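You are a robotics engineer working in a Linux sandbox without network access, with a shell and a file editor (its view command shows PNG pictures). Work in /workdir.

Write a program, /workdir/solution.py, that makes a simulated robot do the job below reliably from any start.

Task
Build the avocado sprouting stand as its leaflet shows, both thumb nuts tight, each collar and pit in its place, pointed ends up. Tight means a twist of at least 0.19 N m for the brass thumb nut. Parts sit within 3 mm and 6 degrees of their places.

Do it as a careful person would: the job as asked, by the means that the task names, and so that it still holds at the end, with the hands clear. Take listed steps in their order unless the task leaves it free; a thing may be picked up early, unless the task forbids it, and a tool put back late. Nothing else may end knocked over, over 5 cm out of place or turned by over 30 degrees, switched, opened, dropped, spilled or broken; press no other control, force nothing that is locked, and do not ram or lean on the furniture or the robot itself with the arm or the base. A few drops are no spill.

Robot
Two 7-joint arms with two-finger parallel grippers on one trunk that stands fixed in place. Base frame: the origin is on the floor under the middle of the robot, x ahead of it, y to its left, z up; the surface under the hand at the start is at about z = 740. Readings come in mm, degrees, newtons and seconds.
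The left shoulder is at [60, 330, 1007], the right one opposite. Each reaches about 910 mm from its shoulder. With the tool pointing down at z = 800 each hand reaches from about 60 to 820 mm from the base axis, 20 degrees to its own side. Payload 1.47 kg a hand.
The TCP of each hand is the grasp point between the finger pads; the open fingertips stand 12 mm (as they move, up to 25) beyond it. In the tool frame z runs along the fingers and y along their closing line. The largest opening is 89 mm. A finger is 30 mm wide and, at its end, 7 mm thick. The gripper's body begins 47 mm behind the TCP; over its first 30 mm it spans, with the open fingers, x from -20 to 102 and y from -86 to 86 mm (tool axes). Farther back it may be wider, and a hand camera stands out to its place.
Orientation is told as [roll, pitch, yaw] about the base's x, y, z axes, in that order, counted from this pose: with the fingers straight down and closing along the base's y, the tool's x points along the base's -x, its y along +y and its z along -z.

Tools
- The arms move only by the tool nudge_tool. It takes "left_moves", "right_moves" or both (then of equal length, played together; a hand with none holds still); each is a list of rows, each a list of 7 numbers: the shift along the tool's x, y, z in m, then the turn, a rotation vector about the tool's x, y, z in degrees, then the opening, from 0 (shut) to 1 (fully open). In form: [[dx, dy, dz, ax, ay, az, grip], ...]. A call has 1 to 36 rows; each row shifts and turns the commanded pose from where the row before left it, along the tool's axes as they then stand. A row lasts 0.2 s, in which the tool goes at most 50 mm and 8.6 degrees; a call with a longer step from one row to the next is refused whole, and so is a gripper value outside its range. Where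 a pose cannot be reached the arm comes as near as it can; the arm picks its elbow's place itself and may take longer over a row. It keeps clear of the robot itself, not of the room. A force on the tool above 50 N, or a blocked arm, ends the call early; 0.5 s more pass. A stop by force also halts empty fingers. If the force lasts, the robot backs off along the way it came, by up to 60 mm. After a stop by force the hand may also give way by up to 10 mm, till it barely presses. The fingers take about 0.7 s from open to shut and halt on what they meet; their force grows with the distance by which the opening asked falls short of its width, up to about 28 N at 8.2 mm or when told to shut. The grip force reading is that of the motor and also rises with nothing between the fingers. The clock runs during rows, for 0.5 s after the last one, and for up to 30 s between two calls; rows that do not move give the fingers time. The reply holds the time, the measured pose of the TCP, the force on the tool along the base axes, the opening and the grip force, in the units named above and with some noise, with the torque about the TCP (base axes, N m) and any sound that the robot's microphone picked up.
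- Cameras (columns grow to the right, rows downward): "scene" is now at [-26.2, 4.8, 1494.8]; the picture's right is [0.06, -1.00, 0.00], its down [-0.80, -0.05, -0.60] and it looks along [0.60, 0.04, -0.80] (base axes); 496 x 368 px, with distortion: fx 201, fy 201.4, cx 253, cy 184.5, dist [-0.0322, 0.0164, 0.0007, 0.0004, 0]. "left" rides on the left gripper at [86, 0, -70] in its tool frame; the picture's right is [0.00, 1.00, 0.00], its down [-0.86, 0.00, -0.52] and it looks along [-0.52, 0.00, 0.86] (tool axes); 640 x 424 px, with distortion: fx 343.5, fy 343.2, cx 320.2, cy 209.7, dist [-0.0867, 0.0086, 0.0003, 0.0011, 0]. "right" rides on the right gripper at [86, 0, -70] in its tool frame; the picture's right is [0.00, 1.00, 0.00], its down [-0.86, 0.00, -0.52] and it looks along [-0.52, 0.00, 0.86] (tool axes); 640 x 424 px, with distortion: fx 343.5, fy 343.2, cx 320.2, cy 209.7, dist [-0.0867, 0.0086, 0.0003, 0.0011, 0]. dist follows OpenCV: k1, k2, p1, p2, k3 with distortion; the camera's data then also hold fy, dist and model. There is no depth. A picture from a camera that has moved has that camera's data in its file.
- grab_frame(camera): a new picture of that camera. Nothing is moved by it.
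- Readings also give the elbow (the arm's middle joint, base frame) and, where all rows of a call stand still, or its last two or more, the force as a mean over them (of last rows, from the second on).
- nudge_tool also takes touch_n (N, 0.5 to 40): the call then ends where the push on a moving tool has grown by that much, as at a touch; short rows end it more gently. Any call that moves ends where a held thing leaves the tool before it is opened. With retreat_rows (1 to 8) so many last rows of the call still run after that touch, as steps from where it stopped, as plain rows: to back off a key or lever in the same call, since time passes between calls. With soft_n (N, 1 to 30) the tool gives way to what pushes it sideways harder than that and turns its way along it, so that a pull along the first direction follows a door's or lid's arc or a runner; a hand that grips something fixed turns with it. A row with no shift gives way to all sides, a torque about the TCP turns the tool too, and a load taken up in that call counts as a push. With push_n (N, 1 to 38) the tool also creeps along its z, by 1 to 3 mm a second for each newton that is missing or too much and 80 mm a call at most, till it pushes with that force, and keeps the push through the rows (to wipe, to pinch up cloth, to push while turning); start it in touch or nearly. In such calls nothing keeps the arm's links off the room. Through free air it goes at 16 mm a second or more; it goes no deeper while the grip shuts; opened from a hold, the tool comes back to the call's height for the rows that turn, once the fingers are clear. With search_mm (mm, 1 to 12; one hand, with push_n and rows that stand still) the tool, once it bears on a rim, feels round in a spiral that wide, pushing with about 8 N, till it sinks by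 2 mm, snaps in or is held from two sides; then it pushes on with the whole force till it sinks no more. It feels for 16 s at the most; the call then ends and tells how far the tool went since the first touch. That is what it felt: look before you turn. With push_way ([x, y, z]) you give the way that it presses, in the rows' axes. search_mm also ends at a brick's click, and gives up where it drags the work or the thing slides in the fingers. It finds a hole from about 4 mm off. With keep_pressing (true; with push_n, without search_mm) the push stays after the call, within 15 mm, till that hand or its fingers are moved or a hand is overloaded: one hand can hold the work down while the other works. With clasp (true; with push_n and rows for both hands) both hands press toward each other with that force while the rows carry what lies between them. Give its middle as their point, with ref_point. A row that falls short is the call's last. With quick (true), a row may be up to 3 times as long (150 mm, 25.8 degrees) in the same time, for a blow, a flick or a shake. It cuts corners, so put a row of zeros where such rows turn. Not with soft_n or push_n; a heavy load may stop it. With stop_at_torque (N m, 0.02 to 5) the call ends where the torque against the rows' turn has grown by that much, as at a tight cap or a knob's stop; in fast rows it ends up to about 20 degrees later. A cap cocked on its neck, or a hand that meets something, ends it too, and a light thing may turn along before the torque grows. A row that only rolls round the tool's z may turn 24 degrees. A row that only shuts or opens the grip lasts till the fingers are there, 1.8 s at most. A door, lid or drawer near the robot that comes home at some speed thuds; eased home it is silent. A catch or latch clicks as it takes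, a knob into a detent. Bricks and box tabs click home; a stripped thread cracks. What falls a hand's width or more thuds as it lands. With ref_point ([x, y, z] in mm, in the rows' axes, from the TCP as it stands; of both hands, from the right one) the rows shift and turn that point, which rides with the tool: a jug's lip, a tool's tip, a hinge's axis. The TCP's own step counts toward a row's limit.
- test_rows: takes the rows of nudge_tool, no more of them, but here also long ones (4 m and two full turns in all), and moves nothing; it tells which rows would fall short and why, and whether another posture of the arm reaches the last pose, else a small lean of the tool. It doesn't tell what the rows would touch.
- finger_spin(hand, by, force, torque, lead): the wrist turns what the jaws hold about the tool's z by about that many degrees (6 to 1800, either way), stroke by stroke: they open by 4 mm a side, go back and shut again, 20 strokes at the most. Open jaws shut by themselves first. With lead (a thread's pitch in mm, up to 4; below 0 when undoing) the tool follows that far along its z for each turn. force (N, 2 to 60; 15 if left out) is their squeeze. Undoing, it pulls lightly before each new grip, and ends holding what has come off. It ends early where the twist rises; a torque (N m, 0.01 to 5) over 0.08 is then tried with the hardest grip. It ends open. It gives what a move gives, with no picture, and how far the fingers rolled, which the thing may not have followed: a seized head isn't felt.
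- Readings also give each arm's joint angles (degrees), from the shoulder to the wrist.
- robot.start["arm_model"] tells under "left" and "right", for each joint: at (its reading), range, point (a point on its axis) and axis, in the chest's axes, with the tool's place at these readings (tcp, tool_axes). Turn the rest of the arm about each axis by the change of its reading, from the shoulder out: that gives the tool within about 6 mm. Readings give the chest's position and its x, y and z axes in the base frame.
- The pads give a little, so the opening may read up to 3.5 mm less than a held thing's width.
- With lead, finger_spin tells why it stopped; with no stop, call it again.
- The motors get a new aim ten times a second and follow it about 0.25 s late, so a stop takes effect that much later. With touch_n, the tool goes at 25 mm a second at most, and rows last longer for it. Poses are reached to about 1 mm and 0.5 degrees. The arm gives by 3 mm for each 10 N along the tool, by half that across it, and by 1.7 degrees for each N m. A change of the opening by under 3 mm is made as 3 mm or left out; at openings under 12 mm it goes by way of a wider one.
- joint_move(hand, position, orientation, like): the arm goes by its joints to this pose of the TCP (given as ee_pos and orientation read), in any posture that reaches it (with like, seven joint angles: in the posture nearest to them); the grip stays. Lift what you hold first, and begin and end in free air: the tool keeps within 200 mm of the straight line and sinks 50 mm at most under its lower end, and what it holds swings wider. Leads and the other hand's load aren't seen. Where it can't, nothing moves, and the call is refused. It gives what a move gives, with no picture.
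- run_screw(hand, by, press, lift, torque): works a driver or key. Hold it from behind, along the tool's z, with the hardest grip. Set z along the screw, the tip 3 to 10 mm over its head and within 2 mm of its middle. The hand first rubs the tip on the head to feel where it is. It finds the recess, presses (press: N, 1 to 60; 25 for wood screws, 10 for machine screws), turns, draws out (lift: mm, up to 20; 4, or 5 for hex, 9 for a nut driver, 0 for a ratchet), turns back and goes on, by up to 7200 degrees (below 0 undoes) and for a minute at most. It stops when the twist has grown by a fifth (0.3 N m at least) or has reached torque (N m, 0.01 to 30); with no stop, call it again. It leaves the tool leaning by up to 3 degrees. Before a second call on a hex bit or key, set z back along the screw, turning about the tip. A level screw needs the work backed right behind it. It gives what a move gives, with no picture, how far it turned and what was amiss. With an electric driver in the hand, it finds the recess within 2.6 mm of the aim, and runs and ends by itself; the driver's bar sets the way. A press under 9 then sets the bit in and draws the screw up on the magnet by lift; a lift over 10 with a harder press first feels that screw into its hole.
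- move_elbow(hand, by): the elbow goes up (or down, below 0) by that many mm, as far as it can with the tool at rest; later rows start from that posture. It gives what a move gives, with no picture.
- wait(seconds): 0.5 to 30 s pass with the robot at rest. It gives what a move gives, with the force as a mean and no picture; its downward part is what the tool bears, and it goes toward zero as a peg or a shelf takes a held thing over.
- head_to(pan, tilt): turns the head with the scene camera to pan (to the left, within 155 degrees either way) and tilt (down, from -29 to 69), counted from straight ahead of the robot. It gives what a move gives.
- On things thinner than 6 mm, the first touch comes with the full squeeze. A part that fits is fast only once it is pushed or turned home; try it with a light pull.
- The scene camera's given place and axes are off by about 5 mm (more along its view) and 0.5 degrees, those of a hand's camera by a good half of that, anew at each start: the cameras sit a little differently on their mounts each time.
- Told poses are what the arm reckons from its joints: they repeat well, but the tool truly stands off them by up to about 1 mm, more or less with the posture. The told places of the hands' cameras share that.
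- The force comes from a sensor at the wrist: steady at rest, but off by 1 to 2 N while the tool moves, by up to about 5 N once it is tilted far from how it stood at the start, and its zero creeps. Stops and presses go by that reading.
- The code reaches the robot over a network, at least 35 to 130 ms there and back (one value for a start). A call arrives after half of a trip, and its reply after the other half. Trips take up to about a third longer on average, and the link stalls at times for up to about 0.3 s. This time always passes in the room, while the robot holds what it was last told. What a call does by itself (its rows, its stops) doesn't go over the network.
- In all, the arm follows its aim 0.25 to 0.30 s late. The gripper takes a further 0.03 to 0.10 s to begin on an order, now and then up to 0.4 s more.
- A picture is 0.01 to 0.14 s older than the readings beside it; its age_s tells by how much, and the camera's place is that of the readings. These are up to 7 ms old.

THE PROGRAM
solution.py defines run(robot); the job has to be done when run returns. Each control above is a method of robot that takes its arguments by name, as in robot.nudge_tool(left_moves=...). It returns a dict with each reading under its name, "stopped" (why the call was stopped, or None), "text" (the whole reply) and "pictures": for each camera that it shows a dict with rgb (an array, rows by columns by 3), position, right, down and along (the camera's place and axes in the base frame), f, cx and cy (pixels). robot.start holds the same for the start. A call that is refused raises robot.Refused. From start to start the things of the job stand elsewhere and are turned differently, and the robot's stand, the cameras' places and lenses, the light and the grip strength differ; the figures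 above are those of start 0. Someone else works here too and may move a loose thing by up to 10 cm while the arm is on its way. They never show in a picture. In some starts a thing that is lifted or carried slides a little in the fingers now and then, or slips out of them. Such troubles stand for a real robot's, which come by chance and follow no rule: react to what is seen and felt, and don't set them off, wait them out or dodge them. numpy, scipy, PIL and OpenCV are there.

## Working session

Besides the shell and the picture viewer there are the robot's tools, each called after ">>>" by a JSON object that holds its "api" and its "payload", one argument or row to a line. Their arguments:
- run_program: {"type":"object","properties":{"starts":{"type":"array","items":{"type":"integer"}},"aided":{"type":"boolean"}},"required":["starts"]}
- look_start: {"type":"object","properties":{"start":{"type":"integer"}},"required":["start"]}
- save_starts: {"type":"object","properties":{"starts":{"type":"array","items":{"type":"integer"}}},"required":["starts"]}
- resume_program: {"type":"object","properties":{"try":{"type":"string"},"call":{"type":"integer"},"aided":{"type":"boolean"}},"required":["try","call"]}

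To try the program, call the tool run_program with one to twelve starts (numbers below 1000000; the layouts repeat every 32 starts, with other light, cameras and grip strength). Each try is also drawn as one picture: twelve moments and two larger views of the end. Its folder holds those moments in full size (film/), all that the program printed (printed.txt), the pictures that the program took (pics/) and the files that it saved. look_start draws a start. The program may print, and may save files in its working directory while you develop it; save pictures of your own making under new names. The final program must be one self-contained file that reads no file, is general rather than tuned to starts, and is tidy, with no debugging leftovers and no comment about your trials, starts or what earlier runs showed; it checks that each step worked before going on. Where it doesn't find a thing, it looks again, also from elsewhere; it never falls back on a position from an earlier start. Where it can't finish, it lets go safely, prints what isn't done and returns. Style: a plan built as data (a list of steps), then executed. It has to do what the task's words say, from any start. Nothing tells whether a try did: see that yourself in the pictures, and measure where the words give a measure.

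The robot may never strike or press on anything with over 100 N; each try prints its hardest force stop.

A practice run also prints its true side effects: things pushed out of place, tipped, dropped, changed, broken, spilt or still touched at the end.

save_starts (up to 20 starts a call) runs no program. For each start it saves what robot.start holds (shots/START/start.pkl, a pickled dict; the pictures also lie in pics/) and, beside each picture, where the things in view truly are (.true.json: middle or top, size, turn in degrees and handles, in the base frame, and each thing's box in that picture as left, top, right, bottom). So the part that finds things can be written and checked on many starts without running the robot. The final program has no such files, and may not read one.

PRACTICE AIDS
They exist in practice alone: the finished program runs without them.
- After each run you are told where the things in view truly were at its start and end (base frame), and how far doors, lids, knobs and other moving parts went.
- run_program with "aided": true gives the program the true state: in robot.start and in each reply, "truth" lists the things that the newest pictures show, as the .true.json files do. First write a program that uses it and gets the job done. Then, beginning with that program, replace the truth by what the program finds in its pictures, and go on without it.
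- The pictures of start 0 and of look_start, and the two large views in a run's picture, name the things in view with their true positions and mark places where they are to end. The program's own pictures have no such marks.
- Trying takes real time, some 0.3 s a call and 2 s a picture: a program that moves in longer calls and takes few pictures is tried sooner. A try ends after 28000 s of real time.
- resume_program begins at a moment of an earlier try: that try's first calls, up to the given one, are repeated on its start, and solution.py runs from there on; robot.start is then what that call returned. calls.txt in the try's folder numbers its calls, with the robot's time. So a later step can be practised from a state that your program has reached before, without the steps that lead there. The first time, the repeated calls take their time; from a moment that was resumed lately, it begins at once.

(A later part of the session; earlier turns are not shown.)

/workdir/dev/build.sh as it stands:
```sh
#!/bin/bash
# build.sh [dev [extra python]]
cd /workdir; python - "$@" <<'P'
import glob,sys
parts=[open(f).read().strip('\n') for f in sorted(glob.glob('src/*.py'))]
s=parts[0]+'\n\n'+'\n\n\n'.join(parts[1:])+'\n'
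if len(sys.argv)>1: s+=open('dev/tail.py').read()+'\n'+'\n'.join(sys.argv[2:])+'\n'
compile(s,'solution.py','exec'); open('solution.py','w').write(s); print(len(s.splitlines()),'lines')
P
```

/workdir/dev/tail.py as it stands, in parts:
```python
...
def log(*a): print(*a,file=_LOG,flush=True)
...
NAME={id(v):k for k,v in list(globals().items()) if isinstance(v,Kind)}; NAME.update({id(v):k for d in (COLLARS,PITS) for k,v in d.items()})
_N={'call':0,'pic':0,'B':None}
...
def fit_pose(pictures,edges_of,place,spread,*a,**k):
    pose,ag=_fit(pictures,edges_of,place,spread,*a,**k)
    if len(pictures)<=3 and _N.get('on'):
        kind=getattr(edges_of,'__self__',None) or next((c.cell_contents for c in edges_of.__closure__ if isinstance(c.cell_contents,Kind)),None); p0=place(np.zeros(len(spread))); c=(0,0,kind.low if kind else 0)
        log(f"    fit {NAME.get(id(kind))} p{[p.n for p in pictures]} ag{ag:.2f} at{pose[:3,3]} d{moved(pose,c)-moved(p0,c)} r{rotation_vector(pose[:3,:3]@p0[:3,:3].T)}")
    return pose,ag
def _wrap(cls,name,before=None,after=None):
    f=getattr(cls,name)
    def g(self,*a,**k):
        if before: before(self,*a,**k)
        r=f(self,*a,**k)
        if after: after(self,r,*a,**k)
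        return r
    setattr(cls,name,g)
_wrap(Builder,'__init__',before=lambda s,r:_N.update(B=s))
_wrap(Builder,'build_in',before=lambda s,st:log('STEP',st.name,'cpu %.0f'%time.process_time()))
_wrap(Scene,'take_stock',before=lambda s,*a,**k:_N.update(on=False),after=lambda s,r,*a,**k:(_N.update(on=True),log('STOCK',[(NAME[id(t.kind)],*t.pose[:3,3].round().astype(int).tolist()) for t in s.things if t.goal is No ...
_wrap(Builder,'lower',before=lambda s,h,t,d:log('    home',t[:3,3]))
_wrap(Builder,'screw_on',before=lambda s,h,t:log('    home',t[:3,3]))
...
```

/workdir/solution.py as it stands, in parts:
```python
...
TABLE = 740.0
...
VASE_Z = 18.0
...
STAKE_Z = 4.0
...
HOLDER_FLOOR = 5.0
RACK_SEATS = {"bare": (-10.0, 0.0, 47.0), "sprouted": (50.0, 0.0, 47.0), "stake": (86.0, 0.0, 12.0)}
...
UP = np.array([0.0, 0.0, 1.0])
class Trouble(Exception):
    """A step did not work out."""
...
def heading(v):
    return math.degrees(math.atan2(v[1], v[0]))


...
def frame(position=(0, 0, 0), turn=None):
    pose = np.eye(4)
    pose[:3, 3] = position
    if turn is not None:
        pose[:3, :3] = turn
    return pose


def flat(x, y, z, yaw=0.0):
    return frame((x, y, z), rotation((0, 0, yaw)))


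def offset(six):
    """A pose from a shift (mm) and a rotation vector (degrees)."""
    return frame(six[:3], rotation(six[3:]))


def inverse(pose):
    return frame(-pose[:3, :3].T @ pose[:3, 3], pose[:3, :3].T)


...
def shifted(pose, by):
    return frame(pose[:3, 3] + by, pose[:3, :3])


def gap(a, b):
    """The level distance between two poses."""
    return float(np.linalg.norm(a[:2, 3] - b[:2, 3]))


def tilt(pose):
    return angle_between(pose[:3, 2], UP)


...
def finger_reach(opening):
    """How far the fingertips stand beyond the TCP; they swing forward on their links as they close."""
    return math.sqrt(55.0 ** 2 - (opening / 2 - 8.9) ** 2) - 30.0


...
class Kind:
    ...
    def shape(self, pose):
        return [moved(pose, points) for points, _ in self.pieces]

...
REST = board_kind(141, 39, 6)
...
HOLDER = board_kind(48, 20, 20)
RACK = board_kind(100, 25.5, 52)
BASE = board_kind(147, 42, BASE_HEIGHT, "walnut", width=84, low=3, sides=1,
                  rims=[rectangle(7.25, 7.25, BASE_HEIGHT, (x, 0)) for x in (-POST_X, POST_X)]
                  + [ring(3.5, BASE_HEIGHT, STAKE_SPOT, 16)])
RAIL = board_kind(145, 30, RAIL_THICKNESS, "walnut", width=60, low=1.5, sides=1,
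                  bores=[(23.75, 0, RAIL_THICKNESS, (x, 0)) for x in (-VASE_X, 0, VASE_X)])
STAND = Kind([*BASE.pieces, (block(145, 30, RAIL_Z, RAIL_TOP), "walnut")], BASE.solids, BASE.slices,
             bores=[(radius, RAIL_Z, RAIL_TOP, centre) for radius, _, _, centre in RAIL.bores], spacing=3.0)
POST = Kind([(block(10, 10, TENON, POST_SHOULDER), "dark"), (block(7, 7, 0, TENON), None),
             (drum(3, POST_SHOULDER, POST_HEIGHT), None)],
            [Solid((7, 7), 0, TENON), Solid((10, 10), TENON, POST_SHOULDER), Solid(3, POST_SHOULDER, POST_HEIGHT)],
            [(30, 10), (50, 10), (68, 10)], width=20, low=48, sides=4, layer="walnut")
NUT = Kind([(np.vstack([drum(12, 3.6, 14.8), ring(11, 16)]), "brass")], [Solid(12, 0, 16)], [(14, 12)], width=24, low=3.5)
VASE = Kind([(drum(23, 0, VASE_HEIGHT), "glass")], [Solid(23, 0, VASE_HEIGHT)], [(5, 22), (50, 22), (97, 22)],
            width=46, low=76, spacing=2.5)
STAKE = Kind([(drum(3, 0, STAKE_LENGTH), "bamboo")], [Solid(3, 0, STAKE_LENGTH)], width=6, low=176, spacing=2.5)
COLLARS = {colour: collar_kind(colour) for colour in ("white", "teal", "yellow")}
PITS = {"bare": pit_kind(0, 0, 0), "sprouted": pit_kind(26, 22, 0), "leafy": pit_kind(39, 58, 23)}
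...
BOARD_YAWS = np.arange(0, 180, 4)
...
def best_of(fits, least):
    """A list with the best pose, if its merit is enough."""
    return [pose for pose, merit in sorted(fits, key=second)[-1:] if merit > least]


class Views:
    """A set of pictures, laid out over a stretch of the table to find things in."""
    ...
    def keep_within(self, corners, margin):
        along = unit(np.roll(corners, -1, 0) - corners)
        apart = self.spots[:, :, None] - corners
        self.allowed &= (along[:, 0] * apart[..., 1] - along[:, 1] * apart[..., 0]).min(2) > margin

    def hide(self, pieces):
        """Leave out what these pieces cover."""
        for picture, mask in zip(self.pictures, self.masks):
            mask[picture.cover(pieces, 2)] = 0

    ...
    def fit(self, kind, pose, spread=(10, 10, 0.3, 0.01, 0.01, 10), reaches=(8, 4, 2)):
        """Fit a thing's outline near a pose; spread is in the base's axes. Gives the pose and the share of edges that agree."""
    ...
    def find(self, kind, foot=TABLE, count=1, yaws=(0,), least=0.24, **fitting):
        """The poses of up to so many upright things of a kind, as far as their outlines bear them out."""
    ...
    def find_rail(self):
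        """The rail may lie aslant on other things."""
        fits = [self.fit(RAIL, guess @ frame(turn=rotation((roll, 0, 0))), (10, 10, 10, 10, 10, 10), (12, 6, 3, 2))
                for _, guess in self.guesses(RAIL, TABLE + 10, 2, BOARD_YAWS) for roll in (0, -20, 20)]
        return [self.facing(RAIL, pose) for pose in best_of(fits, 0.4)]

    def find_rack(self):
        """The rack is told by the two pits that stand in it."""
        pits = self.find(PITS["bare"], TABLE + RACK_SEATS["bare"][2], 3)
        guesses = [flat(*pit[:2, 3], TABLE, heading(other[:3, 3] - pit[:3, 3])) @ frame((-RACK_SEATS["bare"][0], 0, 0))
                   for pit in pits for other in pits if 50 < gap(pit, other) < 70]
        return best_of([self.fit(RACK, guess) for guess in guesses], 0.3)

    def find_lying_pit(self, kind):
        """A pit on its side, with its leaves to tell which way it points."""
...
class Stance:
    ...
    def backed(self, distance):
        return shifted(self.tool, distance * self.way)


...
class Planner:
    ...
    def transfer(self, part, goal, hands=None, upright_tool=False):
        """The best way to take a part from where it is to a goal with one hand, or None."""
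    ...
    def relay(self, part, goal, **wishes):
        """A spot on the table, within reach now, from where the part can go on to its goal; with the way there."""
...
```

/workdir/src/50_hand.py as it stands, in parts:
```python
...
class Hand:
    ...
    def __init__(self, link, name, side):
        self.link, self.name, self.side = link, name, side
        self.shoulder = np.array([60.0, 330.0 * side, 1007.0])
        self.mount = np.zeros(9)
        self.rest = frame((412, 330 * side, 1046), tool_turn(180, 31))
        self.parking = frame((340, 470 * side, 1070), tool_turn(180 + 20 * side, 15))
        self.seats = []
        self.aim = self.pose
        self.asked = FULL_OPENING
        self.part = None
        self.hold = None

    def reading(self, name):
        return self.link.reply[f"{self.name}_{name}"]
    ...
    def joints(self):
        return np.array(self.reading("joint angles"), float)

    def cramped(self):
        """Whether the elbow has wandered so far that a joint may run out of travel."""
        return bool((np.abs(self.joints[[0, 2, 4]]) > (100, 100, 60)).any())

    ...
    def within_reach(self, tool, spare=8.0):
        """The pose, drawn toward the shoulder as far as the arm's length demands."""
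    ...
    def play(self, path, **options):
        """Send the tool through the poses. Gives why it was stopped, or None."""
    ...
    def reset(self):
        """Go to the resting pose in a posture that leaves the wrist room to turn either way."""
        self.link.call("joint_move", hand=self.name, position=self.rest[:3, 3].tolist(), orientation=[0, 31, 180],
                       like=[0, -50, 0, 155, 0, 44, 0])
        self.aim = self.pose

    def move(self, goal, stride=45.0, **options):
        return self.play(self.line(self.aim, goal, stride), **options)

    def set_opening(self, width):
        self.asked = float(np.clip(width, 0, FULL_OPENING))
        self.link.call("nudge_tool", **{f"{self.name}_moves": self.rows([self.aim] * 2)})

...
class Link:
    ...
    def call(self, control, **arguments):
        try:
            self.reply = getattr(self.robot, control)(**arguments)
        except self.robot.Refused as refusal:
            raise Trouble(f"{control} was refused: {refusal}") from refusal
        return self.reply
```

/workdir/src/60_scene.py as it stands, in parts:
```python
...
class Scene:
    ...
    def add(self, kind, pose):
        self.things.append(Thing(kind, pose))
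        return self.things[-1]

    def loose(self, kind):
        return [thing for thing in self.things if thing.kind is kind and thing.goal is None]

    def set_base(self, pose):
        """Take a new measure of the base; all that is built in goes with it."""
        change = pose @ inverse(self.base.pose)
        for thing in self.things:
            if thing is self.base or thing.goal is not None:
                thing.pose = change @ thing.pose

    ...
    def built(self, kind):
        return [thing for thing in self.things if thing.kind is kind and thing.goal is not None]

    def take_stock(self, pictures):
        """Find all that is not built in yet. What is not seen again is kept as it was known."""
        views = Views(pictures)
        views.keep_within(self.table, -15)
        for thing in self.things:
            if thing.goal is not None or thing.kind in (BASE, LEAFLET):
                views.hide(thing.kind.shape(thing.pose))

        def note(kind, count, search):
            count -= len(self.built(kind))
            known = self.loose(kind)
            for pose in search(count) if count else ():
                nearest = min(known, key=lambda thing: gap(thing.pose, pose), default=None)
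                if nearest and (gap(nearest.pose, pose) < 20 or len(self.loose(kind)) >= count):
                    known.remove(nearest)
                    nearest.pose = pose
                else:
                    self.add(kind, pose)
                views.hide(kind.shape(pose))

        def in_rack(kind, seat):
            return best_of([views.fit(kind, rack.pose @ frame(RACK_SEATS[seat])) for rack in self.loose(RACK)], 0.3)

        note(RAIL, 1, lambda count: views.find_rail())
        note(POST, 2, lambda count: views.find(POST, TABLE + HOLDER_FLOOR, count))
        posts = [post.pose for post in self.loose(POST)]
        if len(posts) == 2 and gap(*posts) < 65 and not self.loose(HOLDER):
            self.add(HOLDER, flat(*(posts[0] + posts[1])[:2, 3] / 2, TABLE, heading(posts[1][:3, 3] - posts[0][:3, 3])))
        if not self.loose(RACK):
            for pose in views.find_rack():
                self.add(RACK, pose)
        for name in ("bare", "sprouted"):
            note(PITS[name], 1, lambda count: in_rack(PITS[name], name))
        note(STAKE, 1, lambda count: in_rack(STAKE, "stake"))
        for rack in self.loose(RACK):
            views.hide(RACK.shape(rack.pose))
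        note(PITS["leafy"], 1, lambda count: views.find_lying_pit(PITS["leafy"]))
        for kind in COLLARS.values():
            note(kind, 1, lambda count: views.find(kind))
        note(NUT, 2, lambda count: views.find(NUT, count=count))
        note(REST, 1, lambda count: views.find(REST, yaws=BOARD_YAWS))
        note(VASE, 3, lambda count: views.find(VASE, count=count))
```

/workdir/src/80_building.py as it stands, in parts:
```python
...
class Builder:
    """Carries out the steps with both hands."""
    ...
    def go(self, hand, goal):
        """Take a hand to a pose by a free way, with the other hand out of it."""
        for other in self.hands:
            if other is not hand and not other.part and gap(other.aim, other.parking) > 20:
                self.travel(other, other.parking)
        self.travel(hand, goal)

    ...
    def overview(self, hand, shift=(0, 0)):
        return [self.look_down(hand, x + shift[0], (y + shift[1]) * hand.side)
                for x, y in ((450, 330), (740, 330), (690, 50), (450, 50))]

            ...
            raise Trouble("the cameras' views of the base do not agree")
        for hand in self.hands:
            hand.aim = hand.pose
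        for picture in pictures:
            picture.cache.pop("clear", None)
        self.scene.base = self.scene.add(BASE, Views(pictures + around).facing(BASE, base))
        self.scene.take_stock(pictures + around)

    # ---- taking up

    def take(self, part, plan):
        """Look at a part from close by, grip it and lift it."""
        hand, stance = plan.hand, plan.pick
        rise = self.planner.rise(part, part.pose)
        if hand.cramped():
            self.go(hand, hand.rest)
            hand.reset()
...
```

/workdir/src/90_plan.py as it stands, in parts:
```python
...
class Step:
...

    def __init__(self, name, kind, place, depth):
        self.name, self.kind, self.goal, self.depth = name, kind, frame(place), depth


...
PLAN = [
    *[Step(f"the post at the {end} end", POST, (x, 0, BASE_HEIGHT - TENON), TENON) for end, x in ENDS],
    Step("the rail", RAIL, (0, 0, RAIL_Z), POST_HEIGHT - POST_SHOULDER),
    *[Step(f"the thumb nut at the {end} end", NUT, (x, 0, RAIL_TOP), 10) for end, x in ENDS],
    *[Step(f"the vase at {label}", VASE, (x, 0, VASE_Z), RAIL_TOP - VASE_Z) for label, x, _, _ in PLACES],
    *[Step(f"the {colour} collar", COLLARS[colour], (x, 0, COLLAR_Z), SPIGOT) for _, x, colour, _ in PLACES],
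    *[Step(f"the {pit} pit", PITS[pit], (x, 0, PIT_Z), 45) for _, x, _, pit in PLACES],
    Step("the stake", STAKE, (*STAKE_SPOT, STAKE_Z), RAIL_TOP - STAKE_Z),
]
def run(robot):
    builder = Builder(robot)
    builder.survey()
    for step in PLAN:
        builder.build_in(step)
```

```bash
cd /workdir && python - <<'E'
import re
s=open('src/60_scene.py').read()
i=s.index('    def take_stock')
s=s[:i]+'''    def take_stock(self, pictures):
        """Find all that is not known yet."""
        views = Views(pictures)
        views.keep_within(self.table, -15)
        for thing in self.things:
            if thing.kind is not REST:
                views.hide(thing.kind.shape(thing.pose))

        def note(kind, count, search):
            count -= sum(thing.kind is kind for thing in self.things)
            for pose in search(count) if count > 0 else ():
                self.add(kind, pose)
                if kind is not RACK:
                    views.hide(kind.shape(pose))

        def in_rack(kind, seat):
            return best_of([Views(pictures).fit(kind, rack.pose @ frame(RACK_SEATS[seat])) for rack in self.loose(RACK)], 0.3)

        note(RAIL, 1, lambda count: views.find_rail())
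        note(POST, 2, lambda count: views.find(POST, TABLE + HOLDER_FLOOR, count))
        posts = [post.pose for post in self.loose(POST)]
        if len(posts) == 2 and gap(*posts) < 65 and not self.loose(HOLDER):
            self.add(HOLDER, flat(*(posts[0] + posts[1])[:2, 3] / 2, TABLE, heading(posts[1][:3, 3] - posts[0][:3, 3])))
        note(RACK, 1, lambda count: views.find_rack())
        for name in ("bare", "sprouted"):
            note(PITS[name], 1, lambda count: in_rack(PITS[name], name))
        note(STAKE, 1, lambda count: in_rack(STAKE, "stake"))
        for rack in self.loose(RACK):
            views.hide(RACK.shape(rack.pose))
        note(PITS["leafy"], 1, lambda count: views.find_lying_pit(PITS["leafy"]))
        for kind in COLLARS.values():
            note(kind, 1, lambda count: views.find(kind))
        note(NUT, 2, lambda count: views.find(NUT, count=count))
        note(REST, 1, lambda count: views.find(REST, yaws=BOARD_YAWS))
        note(VASE, 3, lambda count: views.find(VASE, count=count))
'''
open('src/60_scene.py','w').write(s)

s=open('src/80_building.py').read()
i=s.index('    # ---- taking up')
s=s[:i]+'''    def look_for(self, kind):
        """Look over the table again, from other places each time, till a part of this kind is found."""
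        for shift in ((0, 0), (-60, 70), (50, -60)):
            if self.scene.loose(kind):
                return
            self.scene.take_stock([picture for hand in self.hands for picture in self.overview(hand, shift)])
        if not self.scene.loose(kind):
            raise Trouble("the part is nowhere in sight")

    # ---- taking up

    def lose(self, part, why):
        self.scene.things.remove(part)
        return Trouble(why)

    def look_at(self, hand, part):
        """Measure a loose part from close by."""
        spread = (6, 6, 0.3, 0.01, 0.01, 5)
        if part.kind is RAIL or tilt(part.pose) > 20:
            spread = (6, 6, 1, 1, 1, 3)
        pose, agreement = self.scene.views([hand.picture()], part).fit(part.kind, part.pose, spread, (12, 6, 3, 2))
        if agreement < 0.35:
            raise self.lose(part, "the part is not where it was seen")
        part.pose = pose

    def take(self, part, plan):
        """Look at a part from close by, grip it and lift it."""
        hand, stance = plan.hand, plan.pick
        rise = self.planner.rise(part, part.pose)
        if hand.cramped():
            self.go(hand, hand.rest)
            hand.reset()
        hand.asked = stance.opening
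        self.go(hand, hand.within_reach(stance.backed(55), 3))
        self.look_at(hand, part)
        tool = part.pose @ flat(0, 0, 0, stance.turn) @ plan.grip
        hand.way = stance.way
        hand.move(shifted(tool, 40 * stance.way))
        if hand.move(tool, touch_n=6):
            raise self.lose(part, "the fingers met something on the way down")
        self.look_at(hand, part)
        hand.set_opening(part.kind.width - 10)
        if abs(hand.opening - part.kind.width + 1) > 3.5:
            hand.set_opening(stance.opening)
            raise self.lose(part, "the fingers did not close on the part")
        hold = inverse(hand.pose) @ part.pose
        hand.part, hand.hold = part, inverse(plan.grip)
        hand.hold = shifted(hand.hold, (hold[:3, 3] - hand.hold[:3, 3]) * (1, 0, 1))
        self.measure_hold(hand, hand.picture())
        hand.move(shifted(hand.aim, rise * UP), 12.0)
        self.check_grip(hand)
        self.measure_hold(hand, hand.picture())

    def check_grip(self, hand):
        if hand.opening < hand.part.kind.width - 5:
            part, hand.part = hand.part, None
            raise self.lose(part, "the part slipped out of the fingers")

    def measure_hold(self, hand, picture):
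        """Fit the held part to a picture of the hand's own camera."""
        pad = frame((0, 0, finger_reach(hand.opening) - 10))
        pose, agreement = fit_pose([picture], hand.part.kind.edges,
                                   lambda x: picture.tool @ pad @ offset(x) @ inverse(pad) @ hand.hold,
                                   (2, 0.3, 2, 0.3, 3, 0.3), (12, 6, 3, 2))
        return inverse(picture.tool) @ pose, agreement

    # ---- setting down

    def measure_stand(self, hand, picture):
        base = self.scene.base
        kind = STAND if self.scene.built(RAIL) else BASE
        pose, agreement = self.scene.views([picture], base).fit(kind, base.pose, (4, 4, 0.01, 0.01, 0.01, 2), (14, 7, 3, 2))
        if agreement > 0.4:
            self.scene.set_base(pose)
        return agreement

    def let_go(self, hand, stance):
        hand.set_opening(stance.opening)
        hand.part.pose = hand.pose @ hand.hold
        hand.part = None
        hand.move(hand.within_reach(shifted(hand.aim, 55 * stance.way), 3), 20.0)

    def lower(self, hand, tool, step):
        """Lower the held part into its seat, feeling for each hole whose rim it meets. Gives whether it is home."""
        hand.move(shifted(tool, (step.depth + 4) * UP), 20.0)
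        for _ in range(2):
            hand.move(shifted(hand.aim, (tool[2, 3] - 8 - hand.aim[2, 3]) * UP), touch_n=4)
            if hand.pose[2, 3] - tool[2, 3] < step.slack:
                return True
            hand.play([hand.aim] * 2, push_n=8, search_mm=2.5, push_way=[float(v) for v in -UP @ tool[:3, :3]])
        return hand.pose[2, 3] - tool[2, 3] < step.slack

    def put_down(self, part, spot, plan):
        hand = plan.hand
        tool = spot @ flat(0, 0, 0, plan.place.turn) @ inverse(hand.hold)
        self.go(hand, shifted(tool, 15 * UP))
        hand.move(shifted(tool, -3 * UP), touch_n=3)
        self.let_go(hand, plan.place)

    def screw_on(self, hand, tool):
        hand.move(shifted(tool, 15 * UP), 20.0)
        hand.move(tool, touch_n=4)
        wrist = hand.joints[6]
        for _ in range(6):
            if self.link.call("finger_spin", hand=hand.name, by=1800, force=25, torque=0.25, lead=1.0)["stopped"]:
                break
        hand.aim = hand.pose
        hand.part.pose, hand.part = tool @ hand.hold, None
        hand.asked = 50
        hand.play([hand.aim] * 3 + [shifted(hand.aim, 55 * UP)])
        back = (hand.joints[6] - wrist) * hand.side
        hand.play([hand.aim @ flat(0, 0, 0, back * share) for share in (0.25, 0.5, 0.75, 1)])

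    def build_in(self, step):
        wishes = {"upright_tool": step.kind is NUT}
        self.look_for(step.kind)
        goal = self.scene.base.pose @ step.goal
        parts = self.scene.loose(step.kind)
        plans = [(part, self.planner.transfer(part, goal, **wishes)) for part in parts]
        part, plan = min(plans, key=lambda pair: pair[1].cost if pair[1] else math.inf)
        if not plan:
            spot, plan = self.planner.relay(part, goal, **wishes)
            self.take(part, plan)
            self.put_down(part, spot, plan)
            plan = self.planner.transfer(part, goal, **wishes)
        hand = plan.hand
        self.take(part, plan)
        rise = self.planner.rise(part, goal)

        def tool():
            return self.scene.base.pose @ step.goal @ flat(0, 0, 0, plan.place.turn) @ inverse(hand.hold)

        for attempt in range(3):
            self.go(hand, shifted(tool(), rise * UP - (75 * (step.kind is RAIL), 0, 0)))
            self.check_grip(hand)
            picture = hand.picture()
            self.measure_hold(hand, picture)
            self.measure_stand(hand, picture)
            self.go(hand, shifted(tool(), rise * UP))
            if step.kind is NUT:
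                self.screw_on(hand, tool())
                break
            if self.lower(hand, tool(), step):
                break
            hand.move(shifted(hand.aim, (tool()[2, 3] + rise - hand.aim[2, 3]) * UP), 12.0)
        else:
            raise Trouble("the part does not go into its place")
        if hand.part:
            self.let_go(hand, plan.place)
        part.goal = step.goal
        self.measure_stand(hand, hand.picture())

    def recover(self):
        """Get the hands free of whatever they were doing."""
        for hand in self.hands:
            if hand.part:
                self.check_grip(hand)
                raise Trouble("stuck with a part")
            hand.move(hand.within_reach(shifted(hand.aim, 50 * hand.way), 3), 20.0)
            hand.way = UP

    def carry_out(self, step):
        for _ in range(4):
            try:
                return self.build_in(step)
            except Trouble:
                try:
                    self.recover()
                except Trouble:
                    if any(hand.part for hand in self.hands):
                        raise
'''
open('src/80_building.py','w').write(s)
s=open('src/50_hand.py').read()
s=s.replace("        self.hold = None\n","        self.hold = None\n        self.way = UP\n")
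open('src/50_hand.py','w').write(s)
s=open('src/90_plan.py').read()
s=s.replace("place, depth):","place, depth, slack=2.5):").replace("self.depth = name, kind, frame(place), depth","self.depth, self.slack = name, kind, frame(place), depth, slack")
s=s.replace("RAIL_TOP - VASE_Z)","RAIL_TOP - VASE_Z, 3)").replace("SPIGOT) for","SPIGOT + 4, 4) for").replace("45) for","45, 12) for").replace("RAIL_TOP - STAKE_Z)","RAIL_TOP - STAKE_Z, 10)").replace("builder.build_in(step)","builder.carry_out(step)")
open('src/90_plan.py','w').write(s)

s=open('dev/tail.py').read()
s=s.replace("_wrap(Builder,'build_in',before=lambda s,st:log('STEP',st.name,'cpu %.0f'%time.process_time()))",
'''_KIND={NAME[id(v)]:v for v in [*[v for v in list(globals().values()) if isinstance(v,Kind)],*COLLARS.values(),*PITS.values()]}
def _dump(b,st):
    i=PLAN.index(st); log('STEP',i,st.name,'t%.1f'%b.link.reply['time_s'],'cpu %.0f'%time.process_time())
    th=[(NAME[id(t.kind)],{k:v for k,v in vars(t).items() if k not in('kind','bounded','boxes')}) for t in b.scene.things]
    pickle.dump(dict(t=b.link.reply['time_s'],things=th,table=b.scene.table,hands=[dict(mount=h.mount,seats=h.seats,aim=h.aim,asked=h.asked) for h in b.hands]),open('s%02d.pkl'%i,'wb'))
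def _load(b,blob):
    import base64
    d=pickle.loads(base64.b64decode(blob)); b.scene.table=d['table']; _N['on']=True
    for n,v in d['things']:
        t=b.scene.add(_KIND[n],v['pose']); vars(t).update(v)
        if n=='BASE': b.scene.base=t
    for h,v in zip(b.hands,d['hands']): vars(h).update(v)
_wrap(Builder,'carry_out',before=_dump)''')
s=s.replace("_wrap(Builder,'lower',before=lambda s,h,t,d:","_wrap(Builder,'lower',before=lambda s,h,t,*d:")
open('dev/tail.py','w').write(s)
open('dev/resume.py','w').write('''# resume.py RUN step [laststep] [extra py] -> builds solution.py, prints try/call
import sys,glob,pickle,base64,subprocess,os
run=glob.glob(f'/workdir/runs/{sys.argv[1]}*')[0]; i=int(sys.argv[2]); j=int(sys.argv[3]) if len(sys.argv)>3 else 99
raw=open(f'{run}/s{i:02d}.pkl','rb').read(); t=pickle.loads(raw)['t']
rows=[l.split() for l in open(run+'/calls.txt') if l[0].isdigit()]
n=[int(r[0]) for r in rows if abs(float(r[1])-t)<0.051 and r[3] not in('grab_frame','test_rows')]
x=f"Builder.survey=lambda b:_load(b,{base64.b64encode(raw)!r})\\n_co=Builder.carry_out\\nBuilder.carry_out=lambda b,st,*a:_co(b,st,*a) if {i}<=PLAN.index(st)<={j} else None\\n"+"\\n".join(sys.argv[4:])
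subprocess.run(['/workdir/dev/build.sh','dev',x]); print('try',os.path.basename(run),'call',n)
''')
E
dev/build.sh dev
```

```text
1549 lines
```

>>> {"api": "run_program", "payload": {
  "starts": [2,4,5]
}}

```text
start 2: the program ran to its end; ended at 1146 s after 545 calls; force stops 0; side effects: none; picture: runs/012_start2/film.png
truly, at the start (base frame, mm): sprouting stand base middle [649.0, -10.0, 751.0], turned -89.0 degrees; stand post middle [522.0, 237.0, 791.0], turned -99.0 degrees; stand post middle [513.0, 182.0, 791.0], turned -99.0 degrees; vase rail middle [442.0, -61.0, 755.0], turned -58.0 degrees; glass vase middle [599.0, 292.0, 790.0], turned -170.0 degrees; white pit collar middle [484.0, -372.0, 749.0], turned -95.0 degrees; bare avocado pit middle [725.0, -290.0, 809.0], turned -97.0 degrees; glass vase middle [402.0, 127.0, 790.0], turned 54.0 degrees; teal pit collar middle [565.0, -316.0, 749.0], turned 146.0 degrees; sprouted avocado pit middle [718.0, -350.0, 807.0], turned -97.0 degrees; glass vase middle [785.0, 279.0, 790.0], turned -165.0 degrees; yellow pit collar middle [745.0, -149.0, 749.0], turned 92.0 degrees; leafy avocado pit middle [499.0, -266.0, 758.0], turned 141.0 degrees; bamboo stake middle [714.0, -385.0, 852.0], turned -97.0 degrees; brass thumb nut middle [339.0, 282.0, 748.0], turned 26.0 degrees; brass thumb nut middle [591.0, 221.0, 748.0], turned -116.0 degrees
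truly, at the end (base frame, mm): sprouting stand base middle [648.0, -8.0, 751.0], turned -90.0 degrees; stand post middle [647.0, -138.0, 793.0], turned 177.0 degrees; stand post middle [648.0, 122.0, 793.0], turned -3.0 degrees; vase rail middle [648.0, -7.0, 824.0], turned -90.0 degrees; glass vase middle [597.0, 360.0, 763.0], turned -178.0 degrees; white pit collar middle [648.0, 70.0, 857.0], turned -46.0 degrees; bare avocado pit middle [648.0, 70.0, 874.0], turned -104.0 degrees; glass vase middle [647.0, 70.0, 806.0], turned 32.0 degrees; teal pit collar middle [647.0, -7.0, 857.0], turned -167.0 degrees; sprouted avocado pit middle [647.0, -7.0, 871.0], turned 4.0 degrees; glass vase middle [647.0, -8.0, 806.0], turned 159.0 degrees; yellow pit collar middle [648.0, -86.0, 830.0], turned -173.0 degrees; leafy avocado pit middle [645.0, -87.0, 866.0], turned 146.0 degrees; bamboo stake middle [669.0, -47.0, 846.0], turned -36.0 degrees; brass thumb nut middle [648.0, 122.0, 837.0], turned -12.0 degrees; brass thumb nut middle [647.0, -138.0, 837.0], turned -106.0 degrees

start 4: the program ran to its end; ended at 444 s after 178 calls; force stops 0; side effects: none; picture: runs/012_start4/film.png
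truly, at the start (base frame, mm): sprouting stand base middle [637.0, 16.0, 751.0], turned -87.0 degrees; stand post middle [459.0, 235.0, 791.0], turned -90.0 degrees; stand post middle [459.0, 179.0, 791.0], turned -90.0 degrees; vase rail middle [461.0, -226.0, 744.0], turned -68.0 degrees; glass vase middle [439.0, 89.0, 790.0], turned -37.0 degrees; white pit collar middle [631.0, -354.0, 749.0], turned -170.0 degrees; bare avocado pit middle [752.0, -255.0, 809.0], turned -82.0 degrees; glass vase middle [621.0, 214.0, 790.0], turned -24.0 degrees; teal pit collar middle [642.0, -202.0, 749.0], turned -55.0 degrees; sprouted avocado pit middle [760.0, -315.0, 807.0], turned -82.0 degrees; glass vase middle [641.0, 369.0, 790.0], turned 147.0 degrees; yellow pit collar middle [541.0, -235.0, 749.0], turned -90.0 degrees; leafy avocado pit middle [789.0, -207.0, 755.0], turned -159.0 degrees; bamboo stake middle [765.0, -350.0, 852.0], turned -82.0 degrees; brass thumb nut middle [713.0, 293.0, 748.0], turned 55.0 degrees; brass thumb nut middle [602.0, 302.0, 748.0], turned -5.0 degrees
truly, at the end (base frame, mm): sprouting stand base middle [636.0, 16.0, 751.0], turned -88.0 degrees; stand post middle [642.0, -114.0, 793.0], turned -178.0 degrees; stand post middle [631.0, 145.0, 793.0], turned -90.0 degrees; vase rail middle [636.0, 16.0, 824.0], turned -88.0 degrees; glass vase middle [633.0, 93.0, 806.0], turned -68.0 degrees; white pit collar middle [631.0, -354.0, 749.0], turned -170.0 degrees; bare avocado pit middle [752.0, -255.0, 809.0], turned -82.0 degrees; glass vase middle [639.0, -63.0, 806.0], turned -45.0 degrees; teal pit collar middle [642.0, -202.0, 749.0], turned -55.0 degrees; sprouted avocado pit middle [760.0, -315.0, 807.0], turned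 -82.0 degrees; glass vase middle [636.0, 16.0, 806.0], turned 93.0 degrees; yellow pit collar middle [541.0, -235.0, 749.0], turned -90.0 degrees; leafy avocado pit middle [789.0, -207.0, 755.0], turned -159.0 degrees; bamboo stake middle [765.0, -350.0, 852.0], turned -82.0 degrees; brass thumb nut middle [631.0, 145.0, 837.0], turned 13.0 degrees; brass thumb nut middle [602.0, 302.0, 748.0], turned -5.0 degrees
truly, parts that move: brown carton left bottom flap turns from 90 (shut) to 0 (open) degrees: 0 at the start, 0 to 0 on the way, 0 at the end
te
    if best[0] < -12:
       ~~~~^^^
TypeError: 'NoneType' object is not subscriptable

start 5: the program ran to its end; ended at 519 s after 201 calls; force stops 0; side effects: sprouter vase0 is still touched; picture: runs/012_start5/film.png
truly, at the start (base frame, mm): sprouting stand base middle [634.0, 2.0, 751.0], turned -88.0 degrees; stand post middle [542.0, 249.0, 791.0], turned -97.0 degrees; stand post middle [535.0, 193.0, 791.0], turned -97.0 degrees; vase rail middle [458.0, -188.0, 744.0], turned -72.0 degrees; glass vase middle [437.0, 69.0, 790.0], turned 56.0 degrees; white pit collar middle [825.0, -295.0, 749.0], turned 7.0 degrees; bare avocado pit middle [678.0, -283.0, 809.0], turned -94.0 degrees; glass vase middle [727.0, 152.0, 790.0], turned 99.0 degrees; teal pit collar middle [739.0, -47.0, 749.0], turned -148.0 degrees; sprouted avocado pit middle [675.0, -343.0, 807.0], turned -94.0 degrees; glass vase middle [620.0, 212.0, 790.0], turned -35.0 degrees; yellow pit collar middle [563.0, -318.0, 749.0], turned -170.0 degrees; leafy avocado pit middle [568.0, -183.0, 758.0], turned 82.0 degrees; bamboo stake middle [672.0, -379.0, 852.0], turned -94.0 degrees; brass thumb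 nut middle [396.0, 199.0, 748.0], turned 111.0 degrees; brass thumb nut middle [577.0, 343.0, 748.0], turned -135.0 degrees
truly, at the end (base frame, mm): sprouting stand base middle [634.0, 1.0, 751.0], turned -89.0 degrees; stand post middle [718.0, -109.0, 757.0], turned -29.0 degrees; stand post middle [631.0, 131.0, 793.0], turned -88.0 degrees; vase rail middle [614.0, 6.0, 799.0], turned -98.0 degrees; glass vase middle [631.0, 85.0, 879.0], turned 18.0 degrees; white pit collar middle [825.0, -295.0, 749.0], turned 7.0 degrees; bare avocado pit middle [678.0, -283.0, 809.0], turned -94.0 degrees; glass vase middle [727.0, 152.0, 790.0], turned 99.0 degrees; teal pit collar middle [739.0, -47.0, 749.0], turned -148.0 degrees; sprouted avocado pit middle [675.0, -343.0, 807.0], turned -94.0 degrees; glass vase middle [620.0, 212.0, 790.0], turned -35.0 degrees; yellow pit collar middle [563.0, -318.0, 749.0], turned -170.0 degrees; leafy avocado pit middle [567.0, -192.0, 758.0], turned 80.0 degrees; bamboo stake middle [672.0, -379.0, 852.0], turned -94.0 degrees; brass thumb nut middle [638.0, 76.0, 764.0], turned -93.0 degrees; brass thumb nut middle [650.0, -570.0, 748.0], turned 10.0 degrees
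, in recover
    raise Trouble("stuck with a part")
<run_path>.Trouble: stuck with a part
```

```bash
cd /workdir && grep -n 'STEP\|TROUBLE\|STOCK' runs/012_start2/log.txt | cut -c1-150; echo; grep -n 'STEP\|TROUBLE' runs/012_start4/log.txt | cut -c1-150; echo; grep -n 'STEP\|TROUBLE' runs/012_start5/log.txt | cut -c1-150
```

```text
24:STOCK [('LEAFLET', 810, 14, 741), ('BASE', 649, -10, 740), ('RAIL', 442, -62, 751), ('POST', 522, 238, 745), ('POST', 513, 183, 745), ('HOLDER', 51
25:STEP 0 the post at the NEW end t71.6 cpu 16
48:STEP 1 the post at the IN LEAF end t126.3 cpu 17
69:STEP 2 the rail t152.2 cpu 18
95:STEP 3 the thumb nut at the NEW end t197.2 cpu 19
122:STEP 4 the thumb nut at the IN LEAF end t373.5 cpu 20
162:STEP 5 the vase at NEW t572.6 cpu 21
186:STEP 6 the vase at SPROUTED t619.2 cpu 22
197:TROUBLE the left hand did not get to its pose (stopped in row 4 (left hand): the held thing left the tool; the commanded pose is now the measured 
198:TROUBLE the part slipped out of the fingers
218:STEP 7 the vase at IN LEAF t650.4 cpu 23
228:STOCK [('LEAFLET', 810, 14, 741), ('BASE', 648, -8, 740), ('HOLDER', 517, 210, 740), ('RACK', 724, -300, 740), ('bare', 724, -291, 788), ('sproute
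239:STOCK [('LEAFLET', 810, 14, 741), ('BASE', 648, -8, 740), ('HOLDER', 517, 210, 740), ('RACK', 724, -300, 740), ('bare', 724, -291, 788), ('sproute
250:STOCK [('LEAFLET', 810, 14, 741), ('BASE', 648, -8, 740), ('HOLDER', 517, 210, 740), ('RACK', 724, -300, 740), ('bare', 724, -291, 788), ('sproute
251:TROUBLE the part is nowhere in sight
264:STOCK [('LEAFLET', 810, 14, 741), ('BASE', 648, -8, 740), ('HOLDER', 517, 210, 740), ('RACK', 724, -300, 740), ('bare', 724, -291, 788), ('sproute
275:STOCK [('LEAFLET', 810, 14, 741), ('BASE', 648, -8, 740), ('HOLDER', 517, 210, 740), ('RACK', 724, -300, 740), ('bare', 724, -291, 788), ('sproute
286:STOCK [('LEAFLET', 810, 14, 741), ('BASE', 648, -8, 740), ('HOLDER', 517, 210, 740), ('RACK', 724, -300, 740), ('bare', 724, -291, 788), ('sproute
287:TROUBLE the part is nowhere in sight
300:STOCK [('LEAFLET', 810, 14, 741), ('BASE', 648, -8, 740), ('HOLDER', 517, 210, 740), ('RACK', 724, -300, 740), ('bare', 724, -291, 788), ('sproute
311:STOCK [('LEAFLET', 810, 14, 741), ('BASE', 648, -8, 740), ('HOLDER', 517, 210, 740), ('RACK', 724, -300, 740), ('bare', 724, -291, 788), ('sproute
322:STOCK [('LEAFLET', 810, 14, 741), ('BASE', 648, -8, 740), ('HOLDER', 517, 210, 740), ('RACK', 724, -300, 740), ('bare', 724, -291, 788), ('sproute
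323:TROUBLE the part is nowhere in sight
336:STOCK [('LEAFLET', 810, 14, 741), ('BASE', 648, -8, 740), ('HOLDER', 517, 210, 740), ('RACK', 724, -300, 740), ('bare', 724, -291, 788), ('sproute
347:STOCK [('LEAFLET', 810, 14, 741), ('BASE', 648, -8, 740), ('HOLDER', 517, 210, 740), ('RACK', 724, -300, 740), ('bare', 724, -291, 788), ('sproute
358:STOCK [('LEAFLET', 810, 14, 741), ('BASE', 648, -8, 740), ('HOLDER', 517, 210, 740), ('RACK', 724, -300, 740), ('bare', 724, -291, 788), ('sproute
359:TROUBLE the part is nowhere in sight
362:STEP 8 the white collar t980.2 cpu 33
387:STEP 9 the teal collar t1008.9 cpu 34
407:STEP 10 the yellow collar t1029.0 cpu 35
427:STEP 11 the bare pit t1053.0 cpu 36
447:STEP 12 the sprouted pit t1073.4 cpu 37
467:STEP 13 the leafy pit t1096.8 cpu 38
487:STEP 14 the stake t1119.1 cpu 39

25:STEP 0 the post at the NEW end t73.6 cpu 17
48:STEP 1 the post at the IN LEAF end t115.1 cpu 17
72:STEP 2 the rail t149.0 cpu 18
95:STEP 3 the thumb nut at the NEW end t181.3 cpu 19
122:STEP 4 the thumb nut at the IN LEAF end t360.8 cpu 20
123:TROUBLE no hand can take the part to its place
126:TROUBLE no hand can take the part to its place
129:TROUBLE no hand can take the part to its place
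132:TROUBLE no hand can take the part to its place
135:STEP 5 the vase at NEW t374.5 cpu 24
155:STEP 6 the vase at SPROUTED t394.9 cpu 25
175:STEP 7 the vase at IN LEAF t416.2 cpu 26
195:STEP 8 the white collar t439.2 cpu 26

25:STEP 0 the post at the NEW end t74.2 cpu 16
48:STEP 1 the post at the IN LEAF end t127.1 cpu 17
97:STEP 2 the rail t251.0 cpu 18
118:STEP 3 the thumb nut at the NEW end t279.5 cpu 19
142:STEP 4 the thumb nut at the IN LEAF end t324.9 cpu 20
178:STEP 5 the vase at NEW t390.2 cpu 21
228:TROUBLE the part does not go into its place
229:TROUBLE stuck with a part
```

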